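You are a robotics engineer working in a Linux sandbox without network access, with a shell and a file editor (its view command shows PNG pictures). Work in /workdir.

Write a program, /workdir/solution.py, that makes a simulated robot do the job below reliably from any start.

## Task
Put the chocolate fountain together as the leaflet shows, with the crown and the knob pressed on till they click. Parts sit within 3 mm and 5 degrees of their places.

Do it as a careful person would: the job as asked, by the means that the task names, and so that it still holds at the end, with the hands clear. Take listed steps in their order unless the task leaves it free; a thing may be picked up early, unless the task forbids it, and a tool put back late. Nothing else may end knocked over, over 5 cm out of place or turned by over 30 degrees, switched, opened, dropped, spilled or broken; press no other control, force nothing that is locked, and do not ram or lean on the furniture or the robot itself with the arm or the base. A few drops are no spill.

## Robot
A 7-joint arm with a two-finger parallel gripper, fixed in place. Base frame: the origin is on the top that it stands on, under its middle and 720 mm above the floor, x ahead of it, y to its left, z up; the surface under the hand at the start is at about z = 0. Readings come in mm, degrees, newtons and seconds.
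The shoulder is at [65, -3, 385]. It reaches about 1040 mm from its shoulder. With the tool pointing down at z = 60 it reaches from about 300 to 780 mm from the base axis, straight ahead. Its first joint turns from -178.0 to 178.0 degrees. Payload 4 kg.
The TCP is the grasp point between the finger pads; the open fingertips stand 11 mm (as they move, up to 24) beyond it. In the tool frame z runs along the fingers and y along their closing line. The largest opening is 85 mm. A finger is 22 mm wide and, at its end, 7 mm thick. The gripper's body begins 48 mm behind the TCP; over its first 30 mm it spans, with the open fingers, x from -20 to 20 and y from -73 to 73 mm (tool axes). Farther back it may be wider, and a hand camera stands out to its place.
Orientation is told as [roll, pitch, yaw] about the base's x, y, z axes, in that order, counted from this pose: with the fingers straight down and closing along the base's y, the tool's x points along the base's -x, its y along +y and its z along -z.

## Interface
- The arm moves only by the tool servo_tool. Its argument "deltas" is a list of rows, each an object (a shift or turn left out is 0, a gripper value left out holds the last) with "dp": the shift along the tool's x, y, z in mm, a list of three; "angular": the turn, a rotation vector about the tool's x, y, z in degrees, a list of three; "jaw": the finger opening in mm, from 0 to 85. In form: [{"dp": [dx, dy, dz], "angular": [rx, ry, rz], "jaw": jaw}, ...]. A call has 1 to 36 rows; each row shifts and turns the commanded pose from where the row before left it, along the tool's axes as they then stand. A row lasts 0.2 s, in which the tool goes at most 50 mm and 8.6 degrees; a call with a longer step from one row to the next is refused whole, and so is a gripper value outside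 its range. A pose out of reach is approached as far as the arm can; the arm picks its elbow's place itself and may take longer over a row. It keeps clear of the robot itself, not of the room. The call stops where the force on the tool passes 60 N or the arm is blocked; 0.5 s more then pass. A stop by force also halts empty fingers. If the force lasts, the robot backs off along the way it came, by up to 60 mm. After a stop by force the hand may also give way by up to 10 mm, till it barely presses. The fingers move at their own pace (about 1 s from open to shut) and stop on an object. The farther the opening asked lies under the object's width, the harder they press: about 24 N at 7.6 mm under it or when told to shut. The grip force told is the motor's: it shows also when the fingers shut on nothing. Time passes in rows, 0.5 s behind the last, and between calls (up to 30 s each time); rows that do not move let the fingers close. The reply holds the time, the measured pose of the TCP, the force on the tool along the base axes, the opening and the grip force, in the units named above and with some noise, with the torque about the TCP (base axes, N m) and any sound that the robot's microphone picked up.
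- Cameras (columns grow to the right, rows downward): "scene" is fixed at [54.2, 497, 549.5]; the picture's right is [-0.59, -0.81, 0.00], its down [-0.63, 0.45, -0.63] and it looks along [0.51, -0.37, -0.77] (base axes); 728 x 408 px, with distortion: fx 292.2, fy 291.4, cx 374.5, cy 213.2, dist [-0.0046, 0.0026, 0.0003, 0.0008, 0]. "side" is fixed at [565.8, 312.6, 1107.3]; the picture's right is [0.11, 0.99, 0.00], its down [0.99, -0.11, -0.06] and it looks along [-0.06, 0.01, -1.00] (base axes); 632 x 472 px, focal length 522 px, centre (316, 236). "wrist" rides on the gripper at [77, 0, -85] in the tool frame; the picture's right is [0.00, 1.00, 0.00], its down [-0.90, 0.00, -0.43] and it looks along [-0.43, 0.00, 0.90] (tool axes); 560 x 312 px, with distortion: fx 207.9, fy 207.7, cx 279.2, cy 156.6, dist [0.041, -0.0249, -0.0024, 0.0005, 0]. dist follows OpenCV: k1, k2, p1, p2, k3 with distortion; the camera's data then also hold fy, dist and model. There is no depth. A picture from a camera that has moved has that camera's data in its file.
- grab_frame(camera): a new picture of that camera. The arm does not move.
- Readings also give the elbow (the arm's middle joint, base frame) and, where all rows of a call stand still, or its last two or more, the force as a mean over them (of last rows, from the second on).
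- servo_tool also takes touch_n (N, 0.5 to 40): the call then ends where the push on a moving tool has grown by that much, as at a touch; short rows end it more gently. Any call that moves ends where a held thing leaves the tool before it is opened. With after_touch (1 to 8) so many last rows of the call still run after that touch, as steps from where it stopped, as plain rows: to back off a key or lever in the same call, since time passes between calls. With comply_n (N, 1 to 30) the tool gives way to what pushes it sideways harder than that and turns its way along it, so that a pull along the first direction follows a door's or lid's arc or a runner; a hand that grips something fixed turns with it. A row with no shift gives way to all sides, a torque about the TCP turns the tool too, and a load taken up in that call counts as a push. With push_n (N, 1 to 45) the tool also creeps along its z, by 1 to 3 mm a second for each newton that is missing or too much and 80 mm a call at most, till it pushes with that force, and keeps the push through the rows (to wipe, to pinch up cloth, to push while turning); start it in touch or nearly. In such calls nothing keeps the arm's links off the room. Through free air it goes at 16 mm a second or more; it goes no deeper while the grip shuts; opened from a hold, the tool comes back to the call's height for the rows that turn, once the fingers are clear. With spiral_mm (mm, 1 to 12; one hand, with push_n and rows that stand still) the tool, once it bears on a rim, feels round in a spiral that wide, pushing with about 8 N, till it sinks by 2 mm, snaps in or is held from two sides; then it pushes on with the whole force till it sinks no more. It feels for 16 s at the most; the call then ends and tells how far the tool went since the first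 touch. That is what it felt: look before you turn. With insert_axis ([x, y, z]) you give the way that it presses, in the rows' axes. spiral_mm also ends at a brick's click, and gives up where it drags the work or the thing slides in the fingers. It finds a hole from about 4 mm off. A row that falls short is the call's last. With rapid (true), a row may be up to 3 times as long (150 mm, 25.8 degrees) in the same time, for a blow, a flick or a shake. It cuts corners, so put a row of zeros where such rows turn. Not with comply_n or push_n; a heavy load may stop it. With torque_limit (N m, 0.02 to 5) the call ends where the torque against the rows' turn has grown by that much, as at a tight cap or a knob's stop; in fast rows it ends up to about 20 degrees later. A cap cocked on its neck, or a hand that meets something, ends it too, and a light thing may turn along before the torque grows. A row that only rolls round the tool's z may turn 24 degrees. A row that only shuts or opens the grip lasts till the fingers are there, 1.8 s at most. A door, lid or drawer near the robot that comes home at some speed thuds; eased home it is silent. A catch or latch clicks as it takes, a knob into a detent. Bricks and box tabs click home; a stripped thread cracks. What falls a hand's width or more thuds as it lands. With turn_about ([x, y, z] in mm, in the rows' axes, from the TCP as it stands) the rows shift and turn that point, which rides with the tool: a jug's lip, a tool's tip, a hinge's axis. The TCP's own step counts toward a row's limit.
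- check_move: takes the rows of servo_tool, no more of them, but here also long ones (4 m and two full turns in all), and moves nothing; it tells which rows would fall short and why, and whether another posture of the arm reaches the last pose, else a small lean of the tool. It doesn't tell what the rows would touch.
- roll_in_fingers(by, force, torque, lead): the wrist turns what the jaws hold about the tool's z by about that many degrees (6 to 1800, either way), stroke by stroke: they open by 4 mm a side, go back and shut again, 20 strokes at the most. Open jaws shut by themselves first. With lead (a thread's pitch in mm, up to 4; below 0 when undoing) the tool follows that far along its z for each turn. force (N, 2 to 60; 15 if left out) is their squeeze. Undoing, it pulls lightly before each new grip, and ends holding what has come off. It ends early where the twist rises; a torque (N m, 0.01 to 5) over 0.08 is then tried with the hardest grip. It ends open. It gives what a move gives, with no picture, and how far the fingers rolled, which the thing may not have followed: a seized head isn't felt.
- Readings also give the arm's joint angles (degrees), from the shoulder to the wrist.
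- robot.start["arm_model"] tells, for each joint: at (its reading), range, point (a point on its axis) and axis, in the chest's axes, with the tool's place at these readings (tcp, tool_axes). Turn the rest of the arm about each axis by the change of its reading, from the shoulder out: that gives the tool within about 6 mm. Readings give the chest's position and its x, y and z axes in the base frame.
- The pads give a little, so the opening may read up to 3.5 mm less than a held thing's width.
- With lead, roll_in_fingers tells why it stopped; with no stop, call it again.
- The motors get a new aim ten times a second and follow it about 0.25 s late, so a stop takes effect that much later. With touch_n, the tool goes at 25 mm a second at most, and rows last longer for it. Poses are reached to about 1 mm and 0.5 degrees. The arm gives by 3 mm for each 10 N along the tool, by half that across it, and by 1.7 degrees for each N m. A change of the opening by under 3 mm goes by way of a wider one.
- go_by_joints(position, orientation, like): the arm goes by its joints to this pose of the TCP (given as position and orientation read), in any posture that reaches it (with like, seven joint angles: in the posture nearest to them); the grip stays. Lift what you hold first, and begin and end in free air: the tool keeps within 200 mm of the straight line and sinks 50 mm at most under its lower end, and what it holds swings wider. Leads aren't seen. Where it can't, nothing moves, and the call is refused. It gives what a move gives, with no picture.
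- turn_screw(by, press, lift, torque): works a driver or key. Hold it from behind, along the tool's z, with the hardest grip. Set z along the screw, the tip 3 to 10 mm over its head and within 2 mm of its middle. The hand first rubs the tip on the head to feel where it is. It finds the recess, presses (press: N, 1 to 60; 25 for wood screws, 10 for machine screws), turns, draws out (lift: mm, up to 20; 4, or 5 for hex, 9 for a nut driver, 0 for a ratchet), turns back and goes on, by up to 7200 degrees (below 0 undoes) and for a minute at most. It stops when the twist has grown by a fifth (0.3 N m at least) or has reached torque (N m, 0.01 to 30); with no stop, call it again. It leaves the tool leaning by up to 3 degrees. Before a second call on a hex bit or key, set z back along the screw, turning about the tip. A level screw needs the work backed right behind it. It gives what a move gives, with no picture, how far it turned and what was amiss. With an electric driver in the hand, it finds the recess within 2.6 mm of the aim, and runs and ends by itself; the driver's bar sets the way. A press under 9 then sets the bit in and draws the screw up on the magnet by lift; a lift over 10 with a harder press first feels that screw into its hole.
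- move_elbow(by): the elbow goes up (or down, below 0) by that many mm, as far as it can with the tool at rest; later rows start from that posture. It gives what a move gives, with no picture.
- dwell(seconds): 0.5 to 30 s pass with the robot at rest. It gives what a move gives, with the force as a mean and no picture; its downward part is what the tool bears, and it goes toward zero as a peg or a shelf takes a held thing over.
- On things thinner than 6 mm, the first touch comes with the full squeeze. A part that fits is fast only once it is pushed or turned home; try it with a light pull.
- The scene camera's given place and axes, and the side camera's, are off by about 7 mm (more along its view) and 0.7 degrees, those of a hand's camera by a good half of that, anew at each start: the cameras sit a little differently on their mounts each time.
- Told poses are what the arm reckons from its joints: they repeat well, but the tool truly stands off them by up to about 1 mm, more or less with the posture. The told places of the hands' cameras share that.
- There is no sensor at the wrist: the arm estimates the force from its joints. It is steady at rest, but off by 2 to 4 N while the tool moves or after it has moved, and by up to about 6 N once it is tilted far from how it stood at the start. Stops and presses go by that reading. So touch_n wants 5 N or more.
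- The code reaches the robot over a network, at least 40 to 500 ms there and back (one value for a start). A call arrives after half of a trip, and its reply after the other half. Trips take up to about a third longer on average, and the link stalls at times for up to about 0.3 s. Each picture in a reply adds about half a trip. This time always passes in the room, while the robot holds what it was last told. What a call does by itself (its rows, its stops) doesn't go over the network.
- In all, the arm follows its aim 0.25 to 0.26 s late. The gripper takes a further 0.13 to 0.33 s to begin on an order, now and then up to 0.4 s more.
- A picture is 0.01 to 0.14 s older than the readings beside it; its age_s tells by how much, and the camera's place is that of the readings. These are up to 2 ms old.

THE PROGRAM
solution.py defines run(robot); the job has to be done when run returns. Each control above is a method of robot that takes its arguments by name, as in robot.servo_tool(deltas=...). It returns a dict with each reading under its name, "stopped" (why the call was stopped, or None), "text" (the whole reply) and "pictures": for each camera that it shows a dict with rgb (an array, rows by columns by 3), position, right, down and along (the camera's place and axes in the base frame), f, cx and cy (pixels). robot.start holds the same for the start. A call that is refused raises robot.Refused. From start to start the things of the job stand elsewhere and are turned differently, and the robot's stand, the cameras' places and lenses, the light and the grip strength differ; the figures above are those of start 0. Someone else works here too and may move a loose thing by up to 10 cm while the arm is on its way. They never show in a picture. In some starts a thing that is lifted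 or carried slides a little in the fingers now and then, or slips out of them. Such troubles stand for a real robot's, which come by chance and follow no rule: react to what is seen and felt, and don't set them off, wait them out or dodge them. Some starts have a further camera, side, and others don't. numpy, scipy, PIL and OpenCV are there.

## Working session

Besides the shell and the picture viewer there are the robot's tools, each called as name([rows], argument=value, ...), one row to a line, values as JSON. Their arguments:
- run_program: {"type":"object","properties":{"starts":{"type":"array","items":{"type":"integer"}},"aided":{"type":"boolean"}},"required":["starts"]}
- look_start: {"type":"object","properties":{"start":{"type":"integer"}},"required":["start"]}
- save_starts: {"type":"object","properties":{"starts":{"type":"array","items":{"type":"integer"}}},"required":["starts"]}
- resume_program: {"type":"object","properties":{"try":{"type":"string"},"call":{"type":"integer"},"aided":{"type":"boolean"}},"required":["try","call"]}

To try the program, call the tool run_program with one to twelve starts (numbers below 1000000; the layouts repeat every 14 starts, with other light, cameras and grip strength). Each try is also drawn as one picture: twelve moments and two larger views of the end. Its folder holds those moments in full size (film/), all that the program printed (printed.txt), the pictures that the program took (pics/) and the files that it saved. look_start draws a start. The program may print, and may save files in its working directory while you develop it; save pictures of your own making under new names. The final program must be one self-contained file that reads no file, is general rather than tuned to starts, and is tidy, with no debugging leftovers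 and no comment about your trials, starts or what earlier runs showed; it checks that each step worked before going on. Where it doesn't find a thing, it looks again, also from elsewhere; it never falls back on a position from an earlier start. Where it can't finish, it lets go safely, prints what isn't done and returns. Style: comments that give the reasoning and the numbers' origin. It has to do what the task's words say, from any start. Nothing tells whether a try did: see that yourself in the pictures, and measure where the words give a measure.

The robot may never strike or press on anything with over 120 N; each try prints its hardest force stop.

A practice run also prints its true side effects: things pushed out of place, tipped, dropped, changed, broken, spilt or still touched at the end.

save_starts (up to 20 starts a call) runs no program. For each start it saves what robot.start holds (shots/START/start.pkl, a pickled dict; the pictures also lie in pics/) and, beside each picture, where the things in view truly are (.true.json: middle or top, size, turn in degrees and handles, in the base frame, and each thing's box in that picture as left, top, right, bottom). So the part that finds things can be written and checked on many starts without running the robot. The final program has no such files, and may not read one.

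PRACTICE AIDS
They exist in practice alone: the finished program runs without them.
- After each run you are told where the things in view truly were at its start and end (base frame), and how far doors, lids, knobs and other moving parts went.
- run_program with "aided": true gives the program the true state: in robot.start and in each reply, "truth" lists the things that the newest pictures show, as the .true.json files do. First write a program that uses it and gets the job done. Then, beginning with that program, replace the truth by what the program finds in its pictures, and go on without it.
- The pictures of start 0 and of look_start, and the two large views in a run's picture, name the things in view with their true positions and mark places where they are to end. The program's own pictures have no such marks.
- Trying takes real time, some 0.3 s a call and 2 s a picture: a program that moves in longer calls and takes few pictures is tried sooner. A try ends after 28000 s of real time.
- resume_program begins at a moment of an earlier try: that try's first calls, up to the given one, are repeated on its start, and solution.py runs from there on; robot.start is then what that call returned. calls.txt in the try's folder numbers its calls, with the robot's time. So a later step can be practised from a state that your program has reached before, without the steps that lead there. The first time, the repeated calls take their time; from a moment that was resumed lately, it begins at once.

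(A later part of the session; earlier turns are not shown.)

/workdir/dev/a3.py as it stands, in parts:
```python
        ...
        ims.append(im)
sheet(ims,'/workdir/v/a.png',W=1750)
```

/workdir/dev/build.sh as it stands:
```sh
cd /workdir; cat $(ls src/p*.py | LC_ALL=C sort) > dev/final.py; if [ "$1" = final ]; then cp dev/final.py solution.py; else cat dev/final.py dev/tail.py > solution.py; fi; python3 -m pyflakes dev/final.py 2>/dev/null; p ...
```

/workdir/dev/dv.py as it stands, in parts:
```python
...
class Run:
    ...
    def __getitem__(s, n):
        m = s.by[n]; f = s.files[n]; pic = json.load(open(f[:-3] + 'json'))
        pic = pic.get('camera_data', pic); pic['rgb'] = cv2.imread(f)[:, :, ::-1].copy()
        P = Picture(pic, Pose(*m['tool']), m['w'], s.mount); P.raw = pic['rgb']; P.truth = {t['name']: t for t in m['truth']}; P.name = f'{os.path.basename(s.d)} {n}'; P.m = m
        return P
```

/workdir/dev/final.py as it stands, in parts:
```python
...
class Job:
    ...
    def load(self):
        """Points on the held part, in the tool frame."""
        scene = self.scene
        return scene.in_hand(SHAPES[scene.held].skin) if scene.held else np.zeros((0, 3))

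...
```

run_program(starts=[64,92,93,95,55,57], aided=true)

```text
start 64: the program ran to its end; ended at 100 s after 27 calls; force stops 0; side effects: none; picture: runs/022_start64/film.png
truly, at the start (base frame, mm): chocolate fountain base middle [424.0, 361.0, 43.0], turned 94.0 degrees; fountain basin middle [365.0, 53.0, 27.0], turned 90.0 degrees; fountain auger middle [510.0, 32.0, 92.0], turned 90.0 degrees; fountain tower middle [510.0, -39.0, 92.0], turned 90.0 degrees; largest fountain tier middle [335.0, 570.0, 22.0], turned 93.0 degrees; large fountain tier middle [474.0, 705.0, 22.0], turned 93.0 degrees; small fountain tier middle [481.0, 567.0, 22.0], turned 93.0 degrees; smallest fountain tier middle [324.0, 710.0, 22.0], turned 93.0 degrees; fountain crown middle [510.0, 97.0, 21.0], turned 90.0 degrees; control knob middle [510.0, 164.0, 19.0], turned 90.0 degrees; leaflet middle [109.0, 409.0, 133.0], turned 92.0 degrees
truly, at the end (base frame, mm): chocolate fountain base middle [424.0, 361.0, 43.0], turned 94.0 degrees; fountain basin middle [365.0, 53.0, 27.0], turned 90.0 degrees; fountain auger middle [510.0, 32.0, 92.0], turned 90.0 degrees; fountain tower middle [510.0, -39.0, 92.0], turned 90.0 degrees; largest fountain tier middle [335.0, 570.0, 22.0], turned 93.0 degrees; large fountain tier middle [474.0, 705.0, 22.0], turned 93.0 degrees; small fountain tier middle [481.0, 567.0, 22.0], turned 93.0 degrees; smallest fountain tier middle [324.0, 710.0, 22.0], turned 93.0 degrees; fountain crown middle [510.0, 97.0, 21.0], turned 90.0 degrees; control knob middle [510.0, 164.0, 19.0], turned 90.0 degrees; leaflet middle [109.0, 409.0, 133.0], turned 92.0 degrees; teal drying board middle [403.0, 633.0, 5.0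], turned 93.0 degrees; blue drying board middle [410.0, 54.0, 12.0], turned 90.0 degrees
[-1.34 -0.27 -4.42 -0.12 0.26 -0.54] [363.4 51.9 8.6] tilt[0.0 0.0]  TRUE[365.0 53.0] z[9.0, 45.0] yaw0.0 tilt0 [390.9 358.3 -0.7] tilt[0.0 0.0]  TRUE[392.1 358.8] z[0.0, 85.0] yaw4.0 tilt0
 | calls 27 sim 99

start 92: the program ran to its end; ended at 95 s after 27 calls; force stops 0; side effects: none; picture: runs/022_start92/film.png
truly, at the start (base frame, mm): chocolate fountain base middle [424.0, 361.0, 43.0], turned 94.0 degrees; fountain basin middle [365.0, 53.0, 27.0], turned 90.0 degrees; fountain auger middle [510.0, 32.0, 92.0], turned 90.0 degrees; fountain tower middle [510.0, -39.0, 92.0], turned 90.0 degrees; largest fountain tier middle [335.0, 570.0, 22.0], turned 93.0 degrees; large fountain tier middle [474.0, 705.0, 22.0], turned 93.0 degrees; small fountain tier middle [481.0, 567.0, 22.0], turned 93.0 degrees; smallest fountain tier middle [324.0, 710.0, 22.0], turned 93.0 degrees; fountain crown middle [510.0, 97.0, 21.0], turned 90.0 degrees; control knob middle [510.0, 164.0, 19.0], turned 90.0 degrees; leaflet middle [109.0, 409.0, 133.0], turned 92.0 degrees
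truly, at the end (base frame, mm): chocolate fountain base middle [424.0, 361.0, 43.0], turned 94.0 degrees; fountain basin middle [365.0, 53.0, 27.0], turned 90.0 degrees; fountain auger middle [510.0, 32.0, 92.0], turned 90.0 degrees; fountain tower middle [510.0, -39.0, 92.0], turned 90.0 degrees; largest fountain tier middle [335.0, 570.0, 22.0], turned 93.0 degrees; large fountain tier middle [474.0, 705.0, 22.0], turned 93.0 degrees; small fountain tier middle [481.0, 567.0, 22.0], turned 93.0 degrees; smallest fountain tier middle [324.0, 710.0, 22.0], turned 93.0 degrees; fountain crown middle [510.0, 97.0, 21.0], turned 90.0 degrees; control knob middle [510.0, 164.0, 19.0], turned 90.0 degrees; leaflet middle [109.0, 409.0, 133.0], turned 92.0 degrees; teal drying board middle [403.0, 633.0, 5.0], turned 93.0 degrees; blue drying board middle [410.0, 54.0, 12.0], turned 90.0 degrees
[-2.77 -1.41 -3.53 0.01 0.05 0.10] [365.2 52.8 8.4] tilt[0.0 0.0]  TRUE[365.0 53.0] z[9.0, 45.0] yaw0.0 tilt0 [392.2 359.4 -0.7] tilt[0.0 0.0]  TRUE[392.1 358.8] z[0.0, 85.0] yaw4.0 tilt0
 | calls 27 sim 95

start 93: the program ran to its end; ended at 90 s after 27 calls; force stops 0; side effects: none; picture: runs/022_start93/film.png
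truly, at the start (base frame, mm): chocolate fountain base middle [383.0, 338.0, 43.0], turned 107.0 degrees; fountain basin middle [359.0, 54.0, 27.0], turned 93.0 degrees; fountain auger middle [505.0, 39.0, 92.0], turned 93.0 degrees; fountain tower middle [508.0, -32.0, 92.0], turned 93.0 degrees; largest fountain tier middle [341.0, 590.0, 22.0], turned 86.0 degrees; large fountain tier middle [495.0, 707.0, 22.0], turned 86.0 degrees; small fountain tier middle [484.0, 570.0, 22.0], turned 86.0 degrees; smallest fountain tier middle [346.0, 730.0, 22.0], turned 86.0 degrees; fountain crown middle [501.0, 104.0, 21.0], turned 93.0 degrees; control knob middle [498.0, 171.0, 19.0], turned 93.0 degrees; leaflet middle [115.0, 388.0, 133.0], turned 86.0 degrees
truly, at the end (base frame, mm): chocolate fountain base middle [383.0, 338.0, 43.0], turned 107.0 degrees; fountain basin middle [359.0, 54.0, 27.0], turned 93.0 degrees; fountain auger middle [505.0, 39.0, 92.0], turned 93.0 degrees; fountain tower middle [508.0, -32.0, 92.0], turned 93.0 degrees; largest fountain tier middle [341.0, 590.0, 22.0], turned 86.0 degrees; large fountain tier middle [495.0, 707.0, 22.0], turned 86.0 degrees; small fountain tier middle [484.0, 570.0, 22.0], turned 86.0 degrees; smallest fountain tier middle [346.0, 730.0, 22.0], turned 86.0 degrees; fountain crown middle [501.0, 104.0, 21.0], turned 93.0 degrees; control knob middle [498.0, 171.0, 19.0], turned 93.0 degrees; leaflet middle [115.0, 388.0, 133.0], turned 86.0 degrees; blue drying board middle [404.0, 56.0, 12.0], turned 93.0 degrees; teal drying board middle [415.0, 645.0, 5.0], turned 86.0 degrees
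[0.71 0.49 11.19 -0.63 0.34 0.17] [358.7 52.5 8.4] tilt[0.0 0.0]  TRUE[359.0 54.0] z[9.0, 45.0] yaw3.0 tilt0 [352.5 328.0 -0.7] tilt[0.0 0.0]  TRUE[352.4 328.6] z[0.0, 85.0] yaw17.0 tilt0
 | calls 27 sim 90

start 95: the program ran to its end; ended at 90 s after 27 calls; force stops 0; side effects: none; picture: runs/022_start95/film.png
truly, at the start (base frame, mm): chocolate fountain base middle [391.0, 376.0, 43.0], turned 87.0 degrees; fountain basin middle [355.0, 57.0, 27.0], turned 90.0 degrees; fountain auger middle [500.0, 36.0, 92.0], turned 90.0 degrees; fountain tower middle [501.0, -35.0, 92.0], turned 90.0 degrees; largest fountain tier middle [337.0, 551.0, 22.0], turned 96.0 degrees; large fountain tier middle [467.0, 694.0, 22.0], turned 96.0 degrees; small fountain tier middle [483.0, 557.0, 22.0], turned 96.0 degrees; smallest fountain tier middle [317.0, 690.0, 22.0], turned 96.0 degrees; fountain crown middle [499.0, 101.0, 21.0], turned 90.0 degrees; control knob middle [499.0, 168.0, 19.0], turned 90.0 degrees; leaflet middle [115.0, 456.0, 133.0], turned 96.0 degrees
truly, at the end (base frame, mm): chocolate fountain base middle [391.0, 376.0, 43.0], turned 87.0 degrees; fountain basin middle [355.0, 57.0, 27.0], turned 90.0 degrees; fountain auger middle [500.0, 36.0, 92.0], turned 90.0 degrees; fountain tower middle [501.0, -35.0, 92.0], turned 90.0 degrees; largest fountain tier middle [337.0, 551.0, 22.0], turned 96.0 degrees; large fountain tier middle [467.0, 694.0, 22.0], turned 96.0 degrees; small fountain tier middle [483.0, 557.0, 22.0], turned 96.0 degrees; smallest fountain tier middle [317.0, 690.0, 22.0], turned 96.0 degrees; fountain crown middle [499.0, 101.0, 21.0], turned 90.0 degrees; control knob middle [499.0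, 168.0, 19.0], turned 90.0 degrees; leaflet middle [115.0, 456.0, 133.0], turned 96.0 degrees; teal drying board middle [400.0, 618.0, 5.0], turned 96.0 degrees; blue drying board middle [400.0, 58.0, 12.0], turned 90.0 degrees
[-2.37 -2.86 3.74 -0.59 -0.17 0.17] [356.4 55.7 8.2] tilt[0.0 0.0]  TRUE[355.0 57.0] z[9.0, 45.0] yaw0.0 tilt0 [360.0 376.7 -0.7] tilt[0.0 0.0]  TRUE[359.0 377.7] z[0.0, 85.0] yaw-3.0 tilt0
 | calls 27 sim 90

start 55: the program ran to its end; ended at 94 s after 27 calls; force stops 0; side effects: none; picture: runs/022_start55/film.png
truly, at the start (base frame, mm): chocolate fountain base middle [384.0, 335.0, 43.0], turned 87.0 degrees; fountain basin middle [361.0, 36.0, 27.0], turned 97.0 degrees; fountain auger middle [507.0, 32.0, 92.0], turned 97.0 degrees; fountain tower middle [516.0, -38.0, 92.0], turned 97.0 degrees; largest fountain tier middle [330.0, 600.0, 22.0], turned 94.0 degrees; large fountain tier middle [467.0, 736.0, 22.0], turned 94.0 degrees; small fountain tier middle [476.0, 599.0, 22.0], turned 94.0 degrees; smallest fountain tier middle [316.0, 739.0, 22.0], turned 94.0 degrees; fountain crown middle [499.0, 97.0, 21.0], turned 97.0 degrees; control knob middle [490.0, 163.0, 19.0], turned 97.0 degrees; blue drying board middle [405.0, 42.0, 12.0], turned 97.0 degrees
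truly, at the end (base frame, mm): chocolate fountain base middle [384.0, 335.0, 43.0], turned 87.0 degrees; fountain basin middle [361.0, 36.0, 27.0], turned 97.0 degrees; fountain auger middle [507.0, 32.0, 92.0], turned 97.0 degrees; fountain tower middle [516.0, -38.0, 92.0], turned 97.0 degrees; largest fountain tier middle [330.0, 600.0, 22.0], turned 94.0 degrees; large fountain tier middle [467.0, 736.0, 22.0], turned 94.0 degrees; small fountain tier middle [476.0, 599.0, 22.0], turned 94.0 degrees; smallest fountain tier middle [316.0, 739.0, 22.0], turned 94.0 degrees; fountain crown middle [499.0, 97.0, 21.0], turned 97.0 degrees; control knob middle [490.0, 163.0, 19.0], turned 97.0 degrees; leaflet middle [128.0, 437.0, 133.0], turned 92.0 degrees; blue drying board middle [405.0, 42.0, 12.0], turned 97.0 degrees; teal drying board middle [396.0, 664.0, 5.0], turned 94.0 degrees
[0.80 2.84 -7.25 -0.18 -0.03 -0.12] [360.7 34.1 8.2] tilt[0.0 0.0]  TRUE[361.0 36.0] z[9.0, 45.0] yaw7.0 tilt0 [353.0 336.4 -0.7] tilt[0.0 0.0]  TRUE[352.0 336.7] z[0.0, 85.0] yaw-3.0 tilt0
 | calls 27 sim 93

start 57: the program ran to its end; ended at 98 s after 27 calls; force stops 0; side effects: none; picture: runs/022_start57/film.png
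truly, at the start (base frame, mm): chocolate fountain base middle [410.0, 362.0, 43.0], turned 60.0 degrees; fountain basin middle [369.0, 46.0, 27.0], turned 93.0 degrees; fountain auger middle [515.0, 31.0, 92.0], turned 93.0 degrees; fountain tower middle [519.0, -40.0, 92.0], turned 93.0 degrees; largest fountain tier middle [345.0, 601.0, 22.0], turned 87.0 degrees; large fountain tier middle [496.0, 722.0, 22.0], turned 87.0 degrees; small fountain tier middle [489.0, 584.0, 22.0], turned 87.0 degrees; smallest fountain tier middle [347.0, 741.0, 22.0], turned 87.0 degrees; fountain crown middle [512.0, 96.0, 21.0], turned 93.0 degrees; control knob middle [509.0, 163.0, 19.0], turned 93.0 degrees; leaflet middle [137.0, 477.0, 133.0], turned 94.0 degrees
truly, at the end (base frame, mm): chocolate fountain base middle [410.0, 362.0, 43.0], turned 60.0 degrees; fountain basin middle [369.0, 46.0, 27.0], turned 93.0 degrees; fountain auger middle [515.0, 31.0, 92.0], turned 93.0 degrees; fountain tower middle [519.0, -40.0, 92.0], turned 93.0 degrees; largest fountain tier middle [345.0, 601.0, 22.0], turned 87.0 degrees; large fountain tier middle [496.0, 722.0, 22.0], turned 87.0 degrees; small fountain tier middle [489.0, 584.0, 22.0], turned 87.0 degrees; smallest fountain tier middle [347.0, 741.0, 22.0], turned 87.0 degrees; fountain crown middle [512.0, 96.0, 21.0], turned 93.0 degrees; control knob middle [509.0, 163.0, 19.0], turned 93.0 degrees; leaflet middle [137.0, 477.0, 133.0], turned 94.0 degrees; teal drying board middle [418.0, 658.0, 5.0], turned 87.0 degrees; blue drying board middle [414.0, 48.0, 12.0], turned 93.0 degrees
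[0.70 -5.23 6.49 -0.17 0.21 0.45] [369.4 47.4 8.4] tilt[0.0 0.0]  TRUE[369.0 46.0] z[9.0, 45.0] yaw3.0 tilt0 [383.8 379.4 -0.7] tilt[0.0 0.0]  TRUE[382.3 378.0] z[0.0, 85.0] yaw-30.0 tilt0
 | calls 27 sim 98
```

```bash
cd /workdir && bash dev/build.sh final && cmp solution.py dev/final.py && md5sum solution.py && grep -n -E "open\(|pickle|truth|_log" solution.py
```

```text
1488 dev/final.py
6ed2b287d0587a5d9dc5b54b1bf14920  solution.py
```

run_program(starts=[200,201,202,203,204,205,206,207,208,209,210,211])

```text
start 200: the program ran to its end; ended at 524 s after 268 calls; force stops 0; side effects: none; picture: runs/023_start200/film.png
truly, at the start (base frame, mm): chocolate fountain base middle [412.0, 363.0, 43.0], turned 61.0 degrees; fountain basin middle [361.0, 41.0, 27.0], turned 96.0 degrees; fountain auger middle [507.0, 34.0, 92.0], turned 96.0 degrees; fountain tower middle [515.0, -36.0, 92.0], turned 96.0 degrees; largest fountain tier middle [336.0, 582.0, 22.0], turned 88.0 degrees; large fountain tier middle [485.0, 705.0, 22.0], turned 88.0 degrees; small fountain tier middle [481.0, 567.0, 22.0], turned 88.0 degrees; smallest fountain tier middle [336.0, 722.0, 22.0], turned 88.0 degrees; fountain crown middle [501.0, 99.0, 21.0], turned 96.0 degrees; control knob middle [494.0, 166.0, 19.0], turned 96.0 degrees; leaflet middle [107.0, 408.0, 133.0], turned 88.0 degrees; teal drying board middle [408.0, 640.0, 5.0], turned 88.0 degrees
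truly, at the end (base frame, mm): chocolate fountain base middle [412.0, 363.0, 43.0], turned 61.0 degrees; fountain basin middle [384.0, 379.0, 78.0], turned 107.0 degrees; fountain auger middle [384.0, 379.0, 155.0], turned 58.0 degrees; fountain tower middle [383.0, 379.0, 147.0], turned 147.0 degrees; largest fountain tier middle [383.0, 380.0, 113.0], turned -22.0 degrees; large fountain tier middle [383.0, 379.0, 141.0], turned 68.0 degrees; small fountain tier middle [383.0, 379.0, 169.0], turned 117.0 degrees; smallest fountain tier middle [383.0, 380.0, 197.0], turned 37.0 degrees; fountain crown middle [383.0, 379.0, 233.0], turned 96.0 degrees; control knob middle [482.0, 324.0, 40.0], turned 46.0 degrees; blue drying board middle [406.0, 46.0, 12.0], turned 96.0 degrees; leaflet middle [107.0, 408.0, 133.0], turned 88.0 degrees
The fountain is put together.

start 201: the program ran to its end; ended at 1107 s after 508 calls; force stops 0; side effects: none; picture: runs/023_start201/film.png
truly, at the start (base frame, mm): chocolate fountain base middle [382.0, 399.0, 43.0], turned 70.0 degrees; fountain basin middle [370.0, 55.0, 27.0], turned 90.0 degrees; fountain auger middle [515.0, 33.0, 92.0], turned 90.0 degrees; fountain tower middle [515.0, -38.0, 92.0], turned 90.0 degrees; largest fountain tier middle [320.0, 602.0, 22.0], turned 90.0 degrees; large fountain tier middle [465.0, 730.0, 22.0], turned 90.0 degrees; small fountain tier middle [465.0, 592.0, 22.0], turned 90.0 degrees; smallest fountain tier middle [315.0, 742.0, 22.0], turned 90.0 degrees; fountain crown middle [515.0, 98.0, 21.0], turned 90.0 degrees; control knob middle [515.0, 165.0, 19.0], turned 90.0 degrees; blue drying board middle [415.0, 55.0, 12.0], turned 90.0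 degrees
truly, at the end (base frame, mm): chocolate fountain base middle [382.0, 399.0, 43.0], turned 70.0 degrees; fountain basin middle [352.0, 410.0, 78.0], turned 106.0 degrees; fountain auger middle [352.0, 409.0, 155.0], turned 68.0 degrees; fountain tower middle [352.0, 409.0, 147.0], turned 129.0 degrees; largest fountain tier middle [352.0, 409.0, 113.0], turned -11.0 degrees; large fountain tier middle [353.0, 409.0, 141.0], turned 79.0 degrees; small fountain tier middle [353.0, 409.0, 169.0], turned 126.0 degrees; smallest fountain tier middle [352.0, 409.0, 197.0], turned -27.0 degrees; fountain crown middle [352.0, 409.0, 233.0], turned 98.0 degrees; control knob middle [457.0, 371.0, 40.0], turned 51.0 degrees; leaflet middle [90.0, 364.0, 133.0], turned 91.0 degrees; teal drying board middle [390.0, 662.0, 5.0], turned 90.0 degrees; blue drying board middle [415.0, 55.0, 12.0], turned 90.0 degrees
Fitting the basin: the basin slipped out of the fingers.
Fitting the tower: the tower slipped out of the fingers.
Fitting the smallest tier: the smallest tier slipped out of the fingers.
Fitting the smallest tier: the smallest tier met nothing at its place.
Fitting the smallest tier: the smallest tier slipped out of the fingers.
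Fitting the smallest tier: the smallest tier slipped out of the fingers.
The fountain is put together.

start 202: the program ran to its end; ended at 579 s after 304 calls; force stops 0; side effects: none; picture: runs/023_start202/film.png
truly, at the start (base frame, mm): chocolate fountain base middle [408.0, 402.0, 43.0], turned 76.0 degrees; fountain basin middle [366.0, 53.0, 27.0], turned 92.0 degrees; fountain auger middle [512.0, 36.0, 92.0], turned 92.0 degrees; fountain tower middle [514.0, -35.0, 92.0], turned 92.0 degrees; largest fountain tier middle [331.0, 617.0, 22.0], turned 87.0 degrees; large fountain tier middle [482.0, 738.0, 22.0], turned 87.0 degrees; small fountain tier middle [476.0, 601.0, 22.0], turned 87.0 degrees; smallest fountain tier middle [333.0, 757.0, 22.0], turned 87.0 degrees; fountain crown middle [510.0, 101.0, 21.0], turned 92.0 degrees; control knob middle [508.0, 168.0, 19.0], turned 92.0 degrees; blue drying board middle [411.0, 55.0, 12.0], turned 92.0 degrees
truly, at the end (base frame, mm): chocolate fountain base middle [408.0, 402.0, 43.0], turned 76.0 degrees; fountain basin middle [377.0, 409.0, 78.0], turned 111.0 degrees; fountain auger middle [377.0, 410.0, 155.0], turned 72.0 degrees; fountain tower middle [377.0, 409.0, 147.0], turned 146.0 degrees; largest fountain tier middle [377.0, 409.0, 113.0], turned -18.0 degrees; large fountain tier middle [377.0, 409.0, 141.0], turned 66.0 degrees; small fountain tier middle [377.0, 409.0, 169.0], turned 127.0 degrees; smallest fountain tier middle [377.0, 409.0, 197.0], turned 26.0 degrees; fountain crown middle [377.0, 409.0, 233.0], turned 101.0 degrees; control knob middle [485.0, 382.0, 40.0], turned 62.0 degrees; teal drying board middle [404.0, 674.0, 5.0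], turned 87.0 degrees
Fitting the large tier: the large tier slipped out of the fingers.
The fountain is put together.

start 203: the program ran to its end; ended at 728 s after 406 calls; force stops 0; side effects: none; picture: runs/023_start203/film.png
truly, at the start (base frame, mm): chocolate fountain base middle [402.0, 346.0, 43.0], turned 120.0 degrees; fountain basin middle [360.0, 55.0, 27.0], turned 93.0 degrees; fountain auger middle [506.0, 40.0, 92.0], turned 93.0 degrees; fountain tower middle [509.0, -31.0, 92.0], turned 93.0 degrees; largest fountain tier middle [345.0, 575.0, 22.0], turned 91.0 degrees; large fountain tier middle [487.0, 705.0, 22.0], turned 91.0 degrees; small fountain tier middle [490.0, 567.0, 22.0], turned 91.0 degrees; smallest fountain tier middle [337.0, 715.0, 22.0], turned 91.0 degrees; fountain crown middle [503.0, 105.0, 21.0], turned 93.0 degrees; control knob middle [500.0, 172.0, 19.0], turned 93.0 degrees; leaflet middle [135.0, 481.0, 133.0], turned 87.0 degrees; blue drying board middle [405.0, 58.0, 12.0], turned 93.0 degrees
truly, at the end (base frame, mm): chocolate fountain base middle [402.0, 346.0, 43.0], turned 120.0 degrees; fountain basin middle [374.0, 330.0, 78.0], turned 161.0 degrees; fountain auger middle [374.0, 330.0, 155.0], turned 121.0 degrees; fountain tower middle [374.0, 330.0, 147.0], turned 142.0 degrees; largest fountain tier middle [375.0, 329.0, 113.0], turned 50.0 degrees; large fountain tier middle [373.0, 329.0, 141.0], turned 50.0 degrees; small fountain tier middle [374.0, 330.0, 169.0], turned 57.0 degrees; smallest fountain tier middle [374.0, 330.0, 197.0], turned 6.0 degrees; fountain crown middle [374.0, 330.0, 233.0], turned 102.0 degrees; control knob middle [471.0,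 386.0, 40.0], turned 103.0 degrees; teal drying board middle [414.0, 636.0, 5.0], turned 91.0 degrees; leaflet middle [135.0, 481.0, 133.0], turned 87.0 degrees
Fitting the small tier: the small tier does not go home.
The fountain is put together.

start 204: the program ran to its end; ended at 559 s after 315 calls; force stops 0; side effects: none; picture: runs/023_start204/film.png
truly, at the start (base frame, mm): chocolate fountain base middle [424.0, 361.0, 43.0], turned 94.0 degrees; fountain basin middle [365.0, 53.0, 27.0], turned 90.0 degrees; fountain auger middle [510.0, 32.0, 92.0], turned 90.0 degrees; fountain tower middle [510.0, -39.0, 92.0], turned 90.0 degrees; largest fountain tier middle [335.0, 570.0, 22.0], turned 93.0 degrees; large fountain tier middle [474.0, 705.0, 22.0], turned 93.0 degrees; small fountain tier middle [481.0, 567.0, 22.0], turned 93.0 degrees; smallest fountain tier middle [324.0, 710.0, 22.0], turned 93.0 degrees; fountain crown middle [510.0, 97.0, 21.0], turned 90.0 degrees; control knob middle [510.0, 164.0, 19.0], turned 90.0 degrees; blue drying board middle [410.0, 54.0, 12.0], turned 90.0 degrees
truly, at the end (base frame, mm): chocolate fountain base middle [424.0, 361.0, 43.0], turned 94.0 degrees; fountain basin middle [392.0, 358.0, 78.0], turned 130.0 degrees; fountain auger middle [392.0, 359.0, 155.0], turned 99.0 degrees; fountain tower middle [392.0, 358.0, 147.0], turned 168.0 degrees; largest fountain tier middle [393.0, 357.0, 113.0], turned 12.0 degrees; large fountain tier middle [392.0, 358.0, 141.0], turned 95.0 degrees; small fountain tier middle [392.0, 358.0, 169.0], turned 121.0 degrees; smallest fountain tier middle [392.0, 358.0, 197.0], turned 31.0 degrees; fountain crown middle [392.0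, 358.0, 233.0], turned 98.0 degrees; control knob middle [504.0, 366.0, 40.0], turned 81.0 degrees; teal drying board middle [403.0, 633.0, 5.0], turned 93.0 degrees
Fitting the tower: the tower slipped out of the fingers.
Fitting the smallest tier: the smallest tier does not sit right.
The fountain is put together.

start 205: the program ran to its end; ended at 1563 s after 695 calls; force stops 0; side effects: none; picture: runs/023_start205/film.png
truly, at the start (base frame, mm): chocolate fountain base middle [383.0, 338.0, 43.0], turned 107.0 degrees; fountain basin middle [359.0, 54.0, 27.0], turned 93.0 degrees; fountain auger middle [505.0, 39.0, 92.0], turned 93.0 degrees; fountain tower middle [508.0, -32.0, 92.0], turned 93.0 degrees; largest fountain tier middle [341.0, 590.0, 22.0], turned 86.0 degrees; large fountain tier middle [495.0, 707.0, 22.0], turned 86.0 degrees; small fountain tier middle [485.0, 570.0, 22.0], turned 86.0 degrees; smallest fountain tier middle [346.0, 730.0, 22.0], turned 86.0 degrees; fountain crown middle [501.0, 104.0, 21.0], turned 93.0 degrees; control knob middle [498.0, 171.0, 19.0], turned 93.0 degrees; blue drying board middle [404.0, 56.0, 12.0], turned 93.0 degrees; leaflet middle [115.0, 388.0, 133.0], turned 86.0 degrees
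truly, at the end (base frame, mm): chocolate fountain base middle [383.0, 338.0, 43.0], turned 107.0 degrees; fountain basin middle [353.0, 329.0, 78.0], turned 153.0 degrees; fountain auger middle [353.0, 329.0, 155.0], turned 102.0 degrees; fountain tower middle [352.0, 330.0, 147.0], turned 144.0 degrees; largest fountain tier middle [352.0, 329.0, 113.0], turned 56.0 degrees; large fountain tier middle [352.0, 330.0, 141.0], turned 101.0 degrees; small fountain tier middle [415.0, 460.0, 13.0], turned -82.0 degrees; smallest fountain tier middle [346.0, 730.0, 22.0], turned 86.0 degrees; fountain crown middle [501.0, 104.0, 21.0], turned 93.0 degrees; control knob middle [498.0, 171.0, 19.0], turned 93.0 degrees; teal drying board middle [415.0, 645.0, 5.0], turned 86.0 degrees; leaflet middle [115.0, 388.0, 133.0], turned 86.0 degrees
Fitting the large tier: the large tier slipped out of the fingers.
Fitting the large tier: the large tier slipped out of the fingers.
Fitting the small tier: the small tier slipped out of the fingers.
Fitting the small tier: the small tier could not be gripped.
Fitting the small tier: the small tier could not be gripped.
Fitting the small tier: the small tier could not be gripped.
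Fitting the small tier: the small tier could not be gripped.
Fitting the small tier: the small tier could not be gripped.
Fitting the small tier: the small tier could not be gripped.
Fitting the small tier: the small tier could not be gripped.
Fitting the small tier: the small tier could not be gripped.
Fitting the small tier: the small tier could not be gripped.
Giving up: the small tier could not be fitted. Not fitted: small tier, smallest tier, crown, knob

start 206: the program ran to its end; ended at 499 s after 268 calls; force stops 0; side effects: none; picture: runs/023_start206/film.png
truly, at the start (base frame, mm): chocolate fountain base middle [442.0, 350.0, 43.0], turned 104.0 degrees; fountain basin middle [370.0, 54.0, 27.0], turned 91.0 degrees; fountain auger middle [515.0, 35.0, 92.0], turned 91.0 degrees; fountain tower middle [517.0, -36.0, 92.0], turned 91.0 degrees; largest fountain tier middle [343.0, 611.0, 22.0], turned 90.0 degrees; large fountain tier middle [489.0, 738.0, 22.0], turned 90.0 degrees; small fountain tier middle [488.0, 600.0, 22.0], turned 90.0 degrees; smallest fountain tier middle [339.0, 751.0, 22.0], turned 90.0 degrees; fountain crown middle [514.0, 100.0, 21.0], turned 91.0 degrees; control knob middle [513.0, 167.0, 19.0], turned 91.0 degrees; leaflet middle [117.0, 465.0, 133.0], turned 100.0 degrees
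truly, at the end (base frame, mm): chocolate fountain base middle [442.0, 350.0, 43.0], turned 104.0 degrees; fountain basin middle [411.0, 342.0, 78.0], turned 141.0 degrees; fountain auger middle [411.0, 341.0, 155.0], turned 105.0 degrees; fountain tower middle [411.0, 342.0, 147.0], turned 130.0 degrees; largest fountain tier middle [411.0, 342.0, 113.0], turned -1.0 degrees; large fountain tier middle [411.0, 342.0, 141.0], turned 58.0 degrees; small fountain tier middle [411.0, 342.0, 169.0], turned 70.0 degrees; smallest fountain tier middle [411.0, 342.0, 197.0], turned 36.0 degrees; fountain crown middle [411.0, 342.0, 233.0], turned 90.0 degrees; control knob middle [520.0, 369.0, 40.0], turned 92.0 degrees; teal drying board middle [413.0, 671.0, 5.0], turned 90.0 degrees
The fountain is put together.

start 207: the program ran to its end; ended at 1918 s after 994 calls; force stops 0; side effects: none; picture: runs/023_start207/film.png
truly, at the start (base frame, mm): chocolate fountain base middle [391.0, 375.0, 43.0], turned 87.0 degrees; fountain basin middle [355.0, 57.0, 27.0], turned 90.0 degrees; fountain auger middle [500.0, 36.0, 92.0], turned 90.0 degrees; fountain tower middle [501.0, -35.0, 92.0], turned 90.0 degrees; largest fountain tier middle [337.0, 551.0, 22.0], turned 96.0 degrees; large fountain tier middle [467.0, 694.0, 22.0], turned 96.0 degrees; small fountain tier middle [483.0, 557.0, 22.0], turned 96.0 degrees; smallest fountain tier middle [317.0, 689.0, 22.0], turned 96.0 degrees; fountain crown middle [499.0, 101.0, 21.0], turned 90.0 degrees; control knob middle [499.0, 168.0, 19.0], turned 90.0 degrees; leaflet middle [115.0, 456.0, 133.0], turned 96.0 degrees; teal drying board middle [400.0, 618.0, 5.0], turned 96.0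 degrees; blue drying board middle [400.0, 57.0, 12.0], turned 90.0 degrees
truly, at the end (base frame, mm): chocolate fountain base middle [391.0, 376.0, 43.0], turned 87.0 degrees; fountain basin middle [359.0, 378.0, 78.0], turned 120.0 degrees; fountain auger middle [358.0, 460.0, 109.0], turned 51.0 degrees; fountain tower middle [496.0, -35.0, 92.0], turned 105.0 degrees; largest fountain tier middle [337.0, 551.0, 22.0], turned 96.0 degrees; large fountain tier middle [467.0, 694.0, 22.0], turned 96.0 degrees; small fountain tier middle [483.0, 557.0, 22.0], turned 96.0 degrees; smallest fountain tier middle [317.0, 689.0, 22.0], turned 96.0 degrees; fountain crown middle [499.0, 101.0, 21.0], turned 90.0 degrees; control knob middle [499.0, 168.0, 19.0], turned 90.0 degrees; blue drying board middle [400.0, 57.0, 12.0], turned 90.0 degrees
Fitting the tower: the tower does not go home.
Fitting the tower: the tower does not go home.
Fitting the tower: the tower does not go home.
Fitting the tower: the tower does not go home.
Fitting the tower: the tower does not go home.
Fitting the tower: the tower does not go home.
Fitting the tower: the tower does not go home.
Fitting the tower: the tower slipped out of the fingers.
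Fitting the tower: the tower does not go home.
Fitting the tower: the tower does not go home.
Giving up: the tower could not be fitted. Not fitted: tower, largest tier, large tier, small tier, smallest tier, crown, knob

start 208: the program ran to its end; ended at 1204 s after 576 calls; force stops 0; side effects: none; picture: runs/023_start208/film.png
truly, at the start (base frame, mm): chocolate fountain base middle [438.0, 380.0, 43.0], turned 59.0 degrees; fountain basin middle [359.0, 48.0, 27.0], turned 92.0 degrees; fountain auger middle [505.0, 31.0, 92.0], turned 92.0 degrees; fountain tower middle [507.0, -40.0, 92.0], turned 92.0 degrees; largest fountain tier middle [344.0, 597.0, 22.0], turned 87.0 degrees; large fountain tier middle [494.0, 718.0, 22.0], turned 87.0 degrees; small fountain tier middle [488.0, 580.0, 22.0], turned 87.0 degrees; smallest fountain tier middle [345.0, 737.0, 22.0], turned 87.0 degrees; fountain crown middle [502.0, 95.0, 21.0], turned 92.0 degrees; control knob middle [500.0, 162.0, 19.0], turned 92.0 degrees; leaflet middle [126.0, 382.0, 133.0], turned 91.0 degrees; teal drying board middle [416.0, 653.0, 5.0], turned 87.0 degrees
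truly, at the end (base frame, mm): chocolate fountain base middle [438.0, 380.0, 43.0], turned 59.0 degrees; fountain basin middle [410.0, 396.0, 78.0], turned 101.0 degrees; fountain auger middle [410.0, 396.0, 155.0], turned 56.0 degrees; fountain tower middle [410.0, 397.0, 147.0], turned 154.0 degrees; largest fountain tier middle [410.0, 397.0, 113.0], turned 77.0 degrees; large fountain tier middle [410.0, 397.0, 141.0], turned 77.0 degrees; small fountain tier middle [410.0, 397.0, 169.0], turned 136.0 degrees; smallest fountain tier middle [409.0, 397.0, 197.0], turned 5.0 degrees; fountain crown middle [236.0, 269.0, 23.0], turned 125.0 degrees; control knob middle [500.0, 162.0, 19.0], turned 92.0 degrees; leaflet middle [126.0, 382.0, 133.0], turned 91.0 degrees
Fitting the crown: the crown slipped out of the fingers.
Fitting the crown: the crown slipped out of the fingers.
Fitting the crown: the crown slipped out of the fingers.
Fitting the crown: the crown is out of reach.
Fitting the crown: the crown is out of reach.
Fitting the crown: the crown is out of reach.
Fitting the crown: the crown is out of reach.
Fitting the crown: the crown is out of reach.
Fitting the crown: the crown is out of reach.
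Fitting the crown: the crown is out of reach.
Giving up: the crown could not be fitted. Not fitted: crown, knob

start 209: the program ran to its end; ended at 845 s after 387 calls; force stops 0; side effects: none; picture: runs/023_start209/film.png
truly, at the start (base frame, mm): chocolate fountain base middle [384.0, 335.0, 43.0], turned 87.0 degrees; fountain basin middle [361.0, 36.0, 27.0], turned 97.0 degrees; fountain auger middle [507.0, 32.0, 92.0], turned 97.0 degrees; fountain tower middle [516.0, -38.0, 92.0], turned 97.0 degrees; largest fountain tier middle [330.0, 600.0, 22.0], turned 94.0 degrees; large fountain tier middle [467.0, 736.0, 22.0], turned 94.0 degrees; small fountain tier middle [476.0, 599.0, 22.0], turned 94.0 degrees; smallest fountain tier middle [316.0, 739.0, 22.0], turned 94.0 degrees; fountain crown middle [499.0, 97.0, 21.0], turned 97.0 degrees; control knob middle [490.0, 163.0, 19.0], turned 97.0 degrees; leaflet middle [128.0, 437.0, 133.0], turned 92.0 degrees; blue drying board middle [405.0, 42.0, 12.0], turned 97.0 degrees
truly, at the end (base frame, mm): chocolate fountain base middle [384.0, 335.0, 43.0], turned 87.0 degrees; fountain basin middle [352.0, 338.0, 78.0], turned 127.0 degrees; fountain auger middle [353.0, 337.0, 155.0], turned 84.0 degrees; fountain tower middle [352.0, 338.0, 147.0], turned 147.0 degrees; largest fountain tier middle [352.0, 338.0, 113.0], turned 54.0 degrees; large fountain tier middle [352.0, 337.0, 141.0], turned 117.0 degrees; small fountain tier middle [352.0, 338.0, 169.0], turned 64.0 degrees; smallest fountain tier middle [352.0, 339.0, 197.0], turned -7.0 degrees; fountain crown middle [352.0, 338.0, 233.0], turned 95.0 degrees; control knob middle [464.0, 331.0, 40.0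], turned 77.0 degrees; leaflet middle [128.0, 437.0, 133.0], turned 92.0 degrees; blue drying board middle [405.0, 42.0, 12.0], turned 97.0 degrees
Fitting the largest tier: the fountain is not where it was.
The fountain is put together.

start 210: the program ran to its end; ended at 619 s after 297 calls; force stops 0; side effects: none; picture: runs/023_start210/film.png
truly, at the start (base frame, mm): chocolate fountain base middle [380.0, 332.0, 43.0], turned 81.0 degrees; fountain basin middle [370.0, 55.0, 27.0], turned 90.0 degrees; fountain auger middle [515.0, 33.0, 92.0], turned 90.0 degrees; fountain tower middle [515.0, -38.0, 92.0], turned 90.0 degrees; largest fountain tier middle [345.0, 573.0, 22.0], turned 97.0 degrees; large fountain tier middle [474.0, 718.0, 22.0], turned 97.0 degrees; small fountain tier middle [491.0, 581.0, 22.0], turned 97.0 degrees; smallest fountain tier middle [324.0, 712.0, 22.0], turned 97.0 degrees; fountain crown middle [515.0, 98.0, 21.0], turned 90.0 degrees; control knob middle [515.0, 165.0, 19.0], turned 90.0 degrees; blue drying board middle [415.0, 55.0, 12.0], turned 90.0 degrees
truly, at the end (base frame, mm): chocolate fountain base middle [380.0, 332.0, 43.0], turned 82.0 degrees; fountain basin middle [348.0, 336.0, 78.0], turned 120.0 degrees; fountain auger middle [349.0, 337.0, 155.0], turned 82.0 degrees; fountain tower middle [348.0, 337.0, 147.0], turned -135.0 degrees; largest fountain tier middle [348.0, 336.0, 113.0], turned 57.0 degrees; large fountain tier middle [348.0, 336.0, 141.0], turned 118.0 degrees; small fountain tier middle [347.0, 336.0, 169.0], turned 135.0 degrees; smallest fountain tier middle [348.0, 337.0, 197.0], turned -3.0 degrees; fountain crown middle [348.0, 337.0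, 233.0], turned 99.0 degrees; control knob middle [459.0, 320.0, 40.0], turned 61.0 degrees; blue drying board middle [415.0, 55.0, 12.0], turned 90.0 degrees; leaflet middle [106.0, 423.0, 133.0], turned 88.0 degrees
Fitting the tower: the tower slipped out of the fingers.
The fountain is put together.

start 211: the program ran to its end; ended at 790 s after 387 calls; force stops 0; side effects: none; picture: runs/023_start211/film.png
truly, at the start (base frame, mm): chocolate fountain base middle [410.0, 362.0, 43.0], turned 60.0 degrees; fountain basin middle [369.0, 46.0, 27.0], turned 93.0 degrees; fountain auger middle [515.0, 31.0, 92.0], turned 93.0 degrees; fountain tower middle [519.0, -40.0, 92.0], turned 93.0 degrees; largest fountain tier middle [345.0, 601.0, 22.0], turned 87.0 degrees; large fountain tier middle [496.0, 722.0, 22.0], turned 87.0 degrees; small fountain tier middle [489.0, 584.0, 22.0], turned 87.0 degrees; smallest fountain tier middle [347.0, 741.0, 22.0], turned 87.0 degrees; fountain crown middle [512.0, 96.0, 21.0], turned 93.0 degrees; control knob middle [509.0, 163.0, 19.0], turned 93.0 degrees; blue drying board middle [414.0, 48.0, 12.0], turned 93.0 degrees
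truly, at the end (base frame, mm): chocolate fountain base middle [410.0, 362.0, 43.0], turned 60.0 degrees; fountain basin middle [383.0, 378.0, 78.0], turned 102.0 degrees; fountain auger middle [382.0, 378.0, 155.0], turned 54.0 degrees; fountain tower middle [384.0, 377.0, 147.0], turned 4.0 degrees; largest fountain tier middle [384.0, 377.0, 113.0], turned -12.0 degrees; large fountain tier middle [383.0, 377.0, 141.0], turned 63.0 degrees; small fountain tier middle [384.0, 377.0, 169.0], turned 92.0 degrees; smallest fountain tier middle [384.0, 378.0, 197.0], turned 43.0 degrees; fountain crown middle [384.0, 377.0, 233.0], turned 102.0 degrees; control knob middle [479.0, 322.0, 40.0], turned 43.0 degrees; blue drying board middle [414.0, 48.0, 12.0], turned 93.0 degrees; leaflet middle [137.0, 477.0, 133.0], turned 94.0 degrees
Fitting the tower: the tower slipped out of the fingers.
Fitting the tower: the tower is nowhere to be seen.
Fitting the tower: the tower had fallen over.
The fountain is put together.
```

```bash
cd /workdir && ls runs/023_start207 && sed -n 55,125p runs/023_start207/calls.txt | cut -c1-200; ls runs/023_start207/pics | head -8; cat runs/023_start207/pics/004_wrist.json
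```

```text
calls.txt
film
film.png
pics
printed.txt
solution.py
55 173.7 s servo_tool
56 176.6 s go_by_joints
57 176.8 s check_move
58 179.1 s servo_tool
59 179.1 s grab_frame
60 181.0 s servo_tool
61 181.1 s grab_frame
62 183.5 s servo_tool
63 184.8 s servo_tool
64 184.9 s grab_frame
65 186.9 s servo_tool
66 188.5 s servo_tool
67 190.2 s check_move
68 191.4 s servo_tool
69 193.9 s servo_tool
70 195.5 s servo_tool
71 198.7 s servo_tool
72 199.4 s servo_tool
73 199.5 s grab_frame
74 201.5 s servo_tool
75 202.3 s servo_tool
76 205.5 s servo_tool
77 206.3 s servo_tool
78 207.7 s servo_tool
79 209.5 s servo_tool
80 209.6 s grab_frame
81 211.9 s servo_tool
82 213.5 s go_by_joints
83 213.9 s check_move
84 216.2 s servo_tool
85 216.2 s grab_frame
86 218.1 s servo_tool
87 218.2 s grab_frame
88 220.6 s servo_tool
89 222.0 s servo_tool
90 222.1 s grab_frame
91 223.7 s servo_tool
92 225.3 s servo_tool
93 227.1 s check_move
94 228.2 s servo_tool
95 231.6 s servo_tool
96 233.6 s servo_tool
97 236.2 s servo_tool
98 236.9 s servo_tool
99 237.0 s grab_frame
100 239.6 s servo_tool
101 239.7 s grab_frame
102 241.1 s servo_tool
103 241.8 s servo_tool
104 242.6 s servo_tool
105 244.9 s servo_tool
106 245.7 s servo_tool
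107 247.1 s servo_tool
108 248.9 s servo_tool
109 248.9 s grab_frame
110 251.2 s servo_tool
111 252.0 s servo_tool
112 254.7 s servo_tool
113 256.0 s servo_tool
114 257.4 s servo_tool
115 258.8 s go_by_joints
116 259.0 s check_move
117 261.7 s servo_tool
118 261.8 s grab_frame
119 263.2 s servo_tool
120 263.2 s grab_frame
121 265.6 s servo_tool
122 267.0 s servo_tool
123 267.1 s grab_frame
124 269.4 s servo_tool
125 270.9 s servo_tool
000_scene.json
000_scene.png
000_side.json
000_side.png
000_wrist.json
000_wrist.png
005_wrist.json
005_wrist.pngcat: runs/023_start207/pics/004_wrist.json: No such file or directory
```

View /workdir/runs/023_start207/film.png

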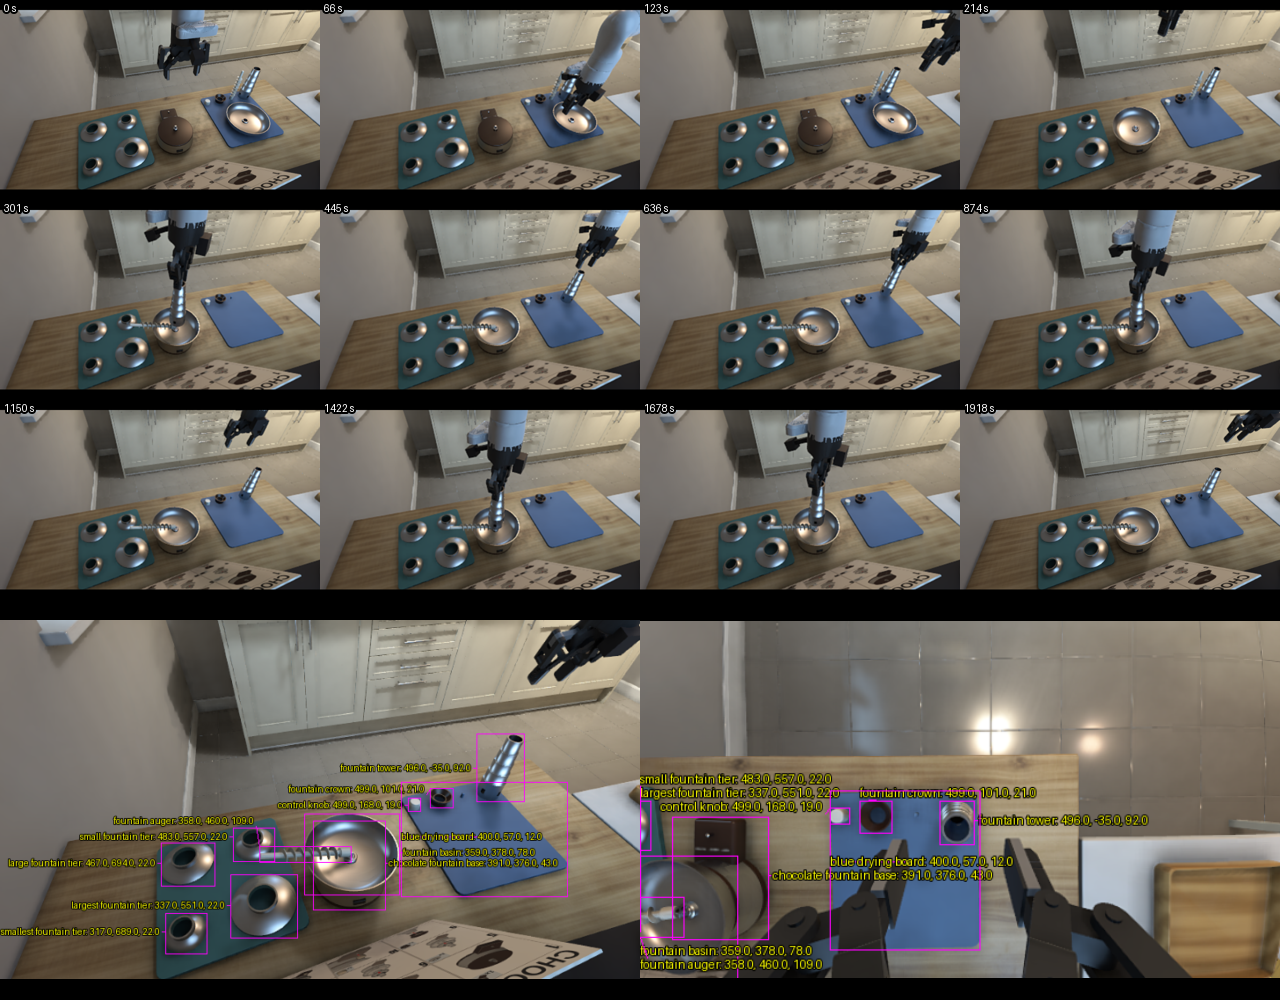

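```bash
cd /workdir && cat > dev/pp.py <<'P'
import sys,glob,os,cv2,numpy as np,json
d,a,b=sys.argv[1],int(sys.argv[2]),int(sys.argv[3]); s=float(sys.argv[4]) if len(sys.argv)>4 else 1
fs=sorted(glob.glob(f'/workdir/runs/{d}/pics/*_wrist.png'),key=lambda f:int(os.path.basename(f).split('_')[0]))
ims=[]
for f in fs:
    n=int(os.path.basename(f).split('_')[0])
    if a<=n<=b:
        im=(255*(cv2.imread(f)/255.)**0.75).astype(np.uint8)[::-1,::-1].copy(); im=cv2.resize(im,None,fx=s,fy=s,interpolation=cv2.INTER_CUBIC)
        j=json.load(open(f[:-3]+'json')); j=j.get('camera_data',j)
        cv2.putText(im,f"{n} {np.round(j['position']).astype(int).tolist()}",(4,16),0,0.5,(0,255,255),1); ims.append(im)
k=max(1,int(1700//ims[0].shape[1]))
while len(ims)%k: ims.append(ims[0]*0)
cv2.imwrite('/workdir/v/a.png',np.vstack([np.hstack(ims[i:i+k]) for i in range(0,len(ims),k)]))
print(len(ims))
P
python3 dev/pp.py 023_start207 95 150; sed -n 125,150p runs/023_start207/calls.txt | tr '\n' ';'; cat runs/023_start207/pics/005_wrist.json
```

```text
12
125 270.9 s servo_tool;126 271.8 s check_move;127 276.2 s servo_tool;128 279.6 s servo_tool;129 282.1 s servo_tool;130 282.9 s servo_tool;131 283.0 s grab_frame;132 285.4 s servo_tool;133 285.5 s grab_frame;134 290.4 s servo_tool;135 291.1 s servo_tool;136 291.2 s grab_frame;137 293.2 s servo_tool;138 294.7 s servo_tool;139 296.5 s servo_tool;140 297.3 s servo_tool;141 297.3 s grab_frame;142 299.3 s servo_tool;143 300.8 s servo_tool;144 302.6 s servo_tool;145 303.4 s servo_tool;146 303.5 s grab_frame;147 305.4 s servo_tool;148 307.2 s servo_tool;149 308.9 s servo_tool;150 309.7 s servo_tool;{"position": [396.2, 625.1, 388.6], "right": [0.865, -0.5017, -0.0024], "down": [-0.5002, -0.862, -0.0816], "along": [0.0389, 0.0718, -0.9967], "f":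 207.9, "cx": 279.2, "cy": 156.6, "fy": 207.7, "dist": [0.041, -0.0249, -0.0024, 0.0005, 0], "model": "radial", "age_s": 0.025}
```

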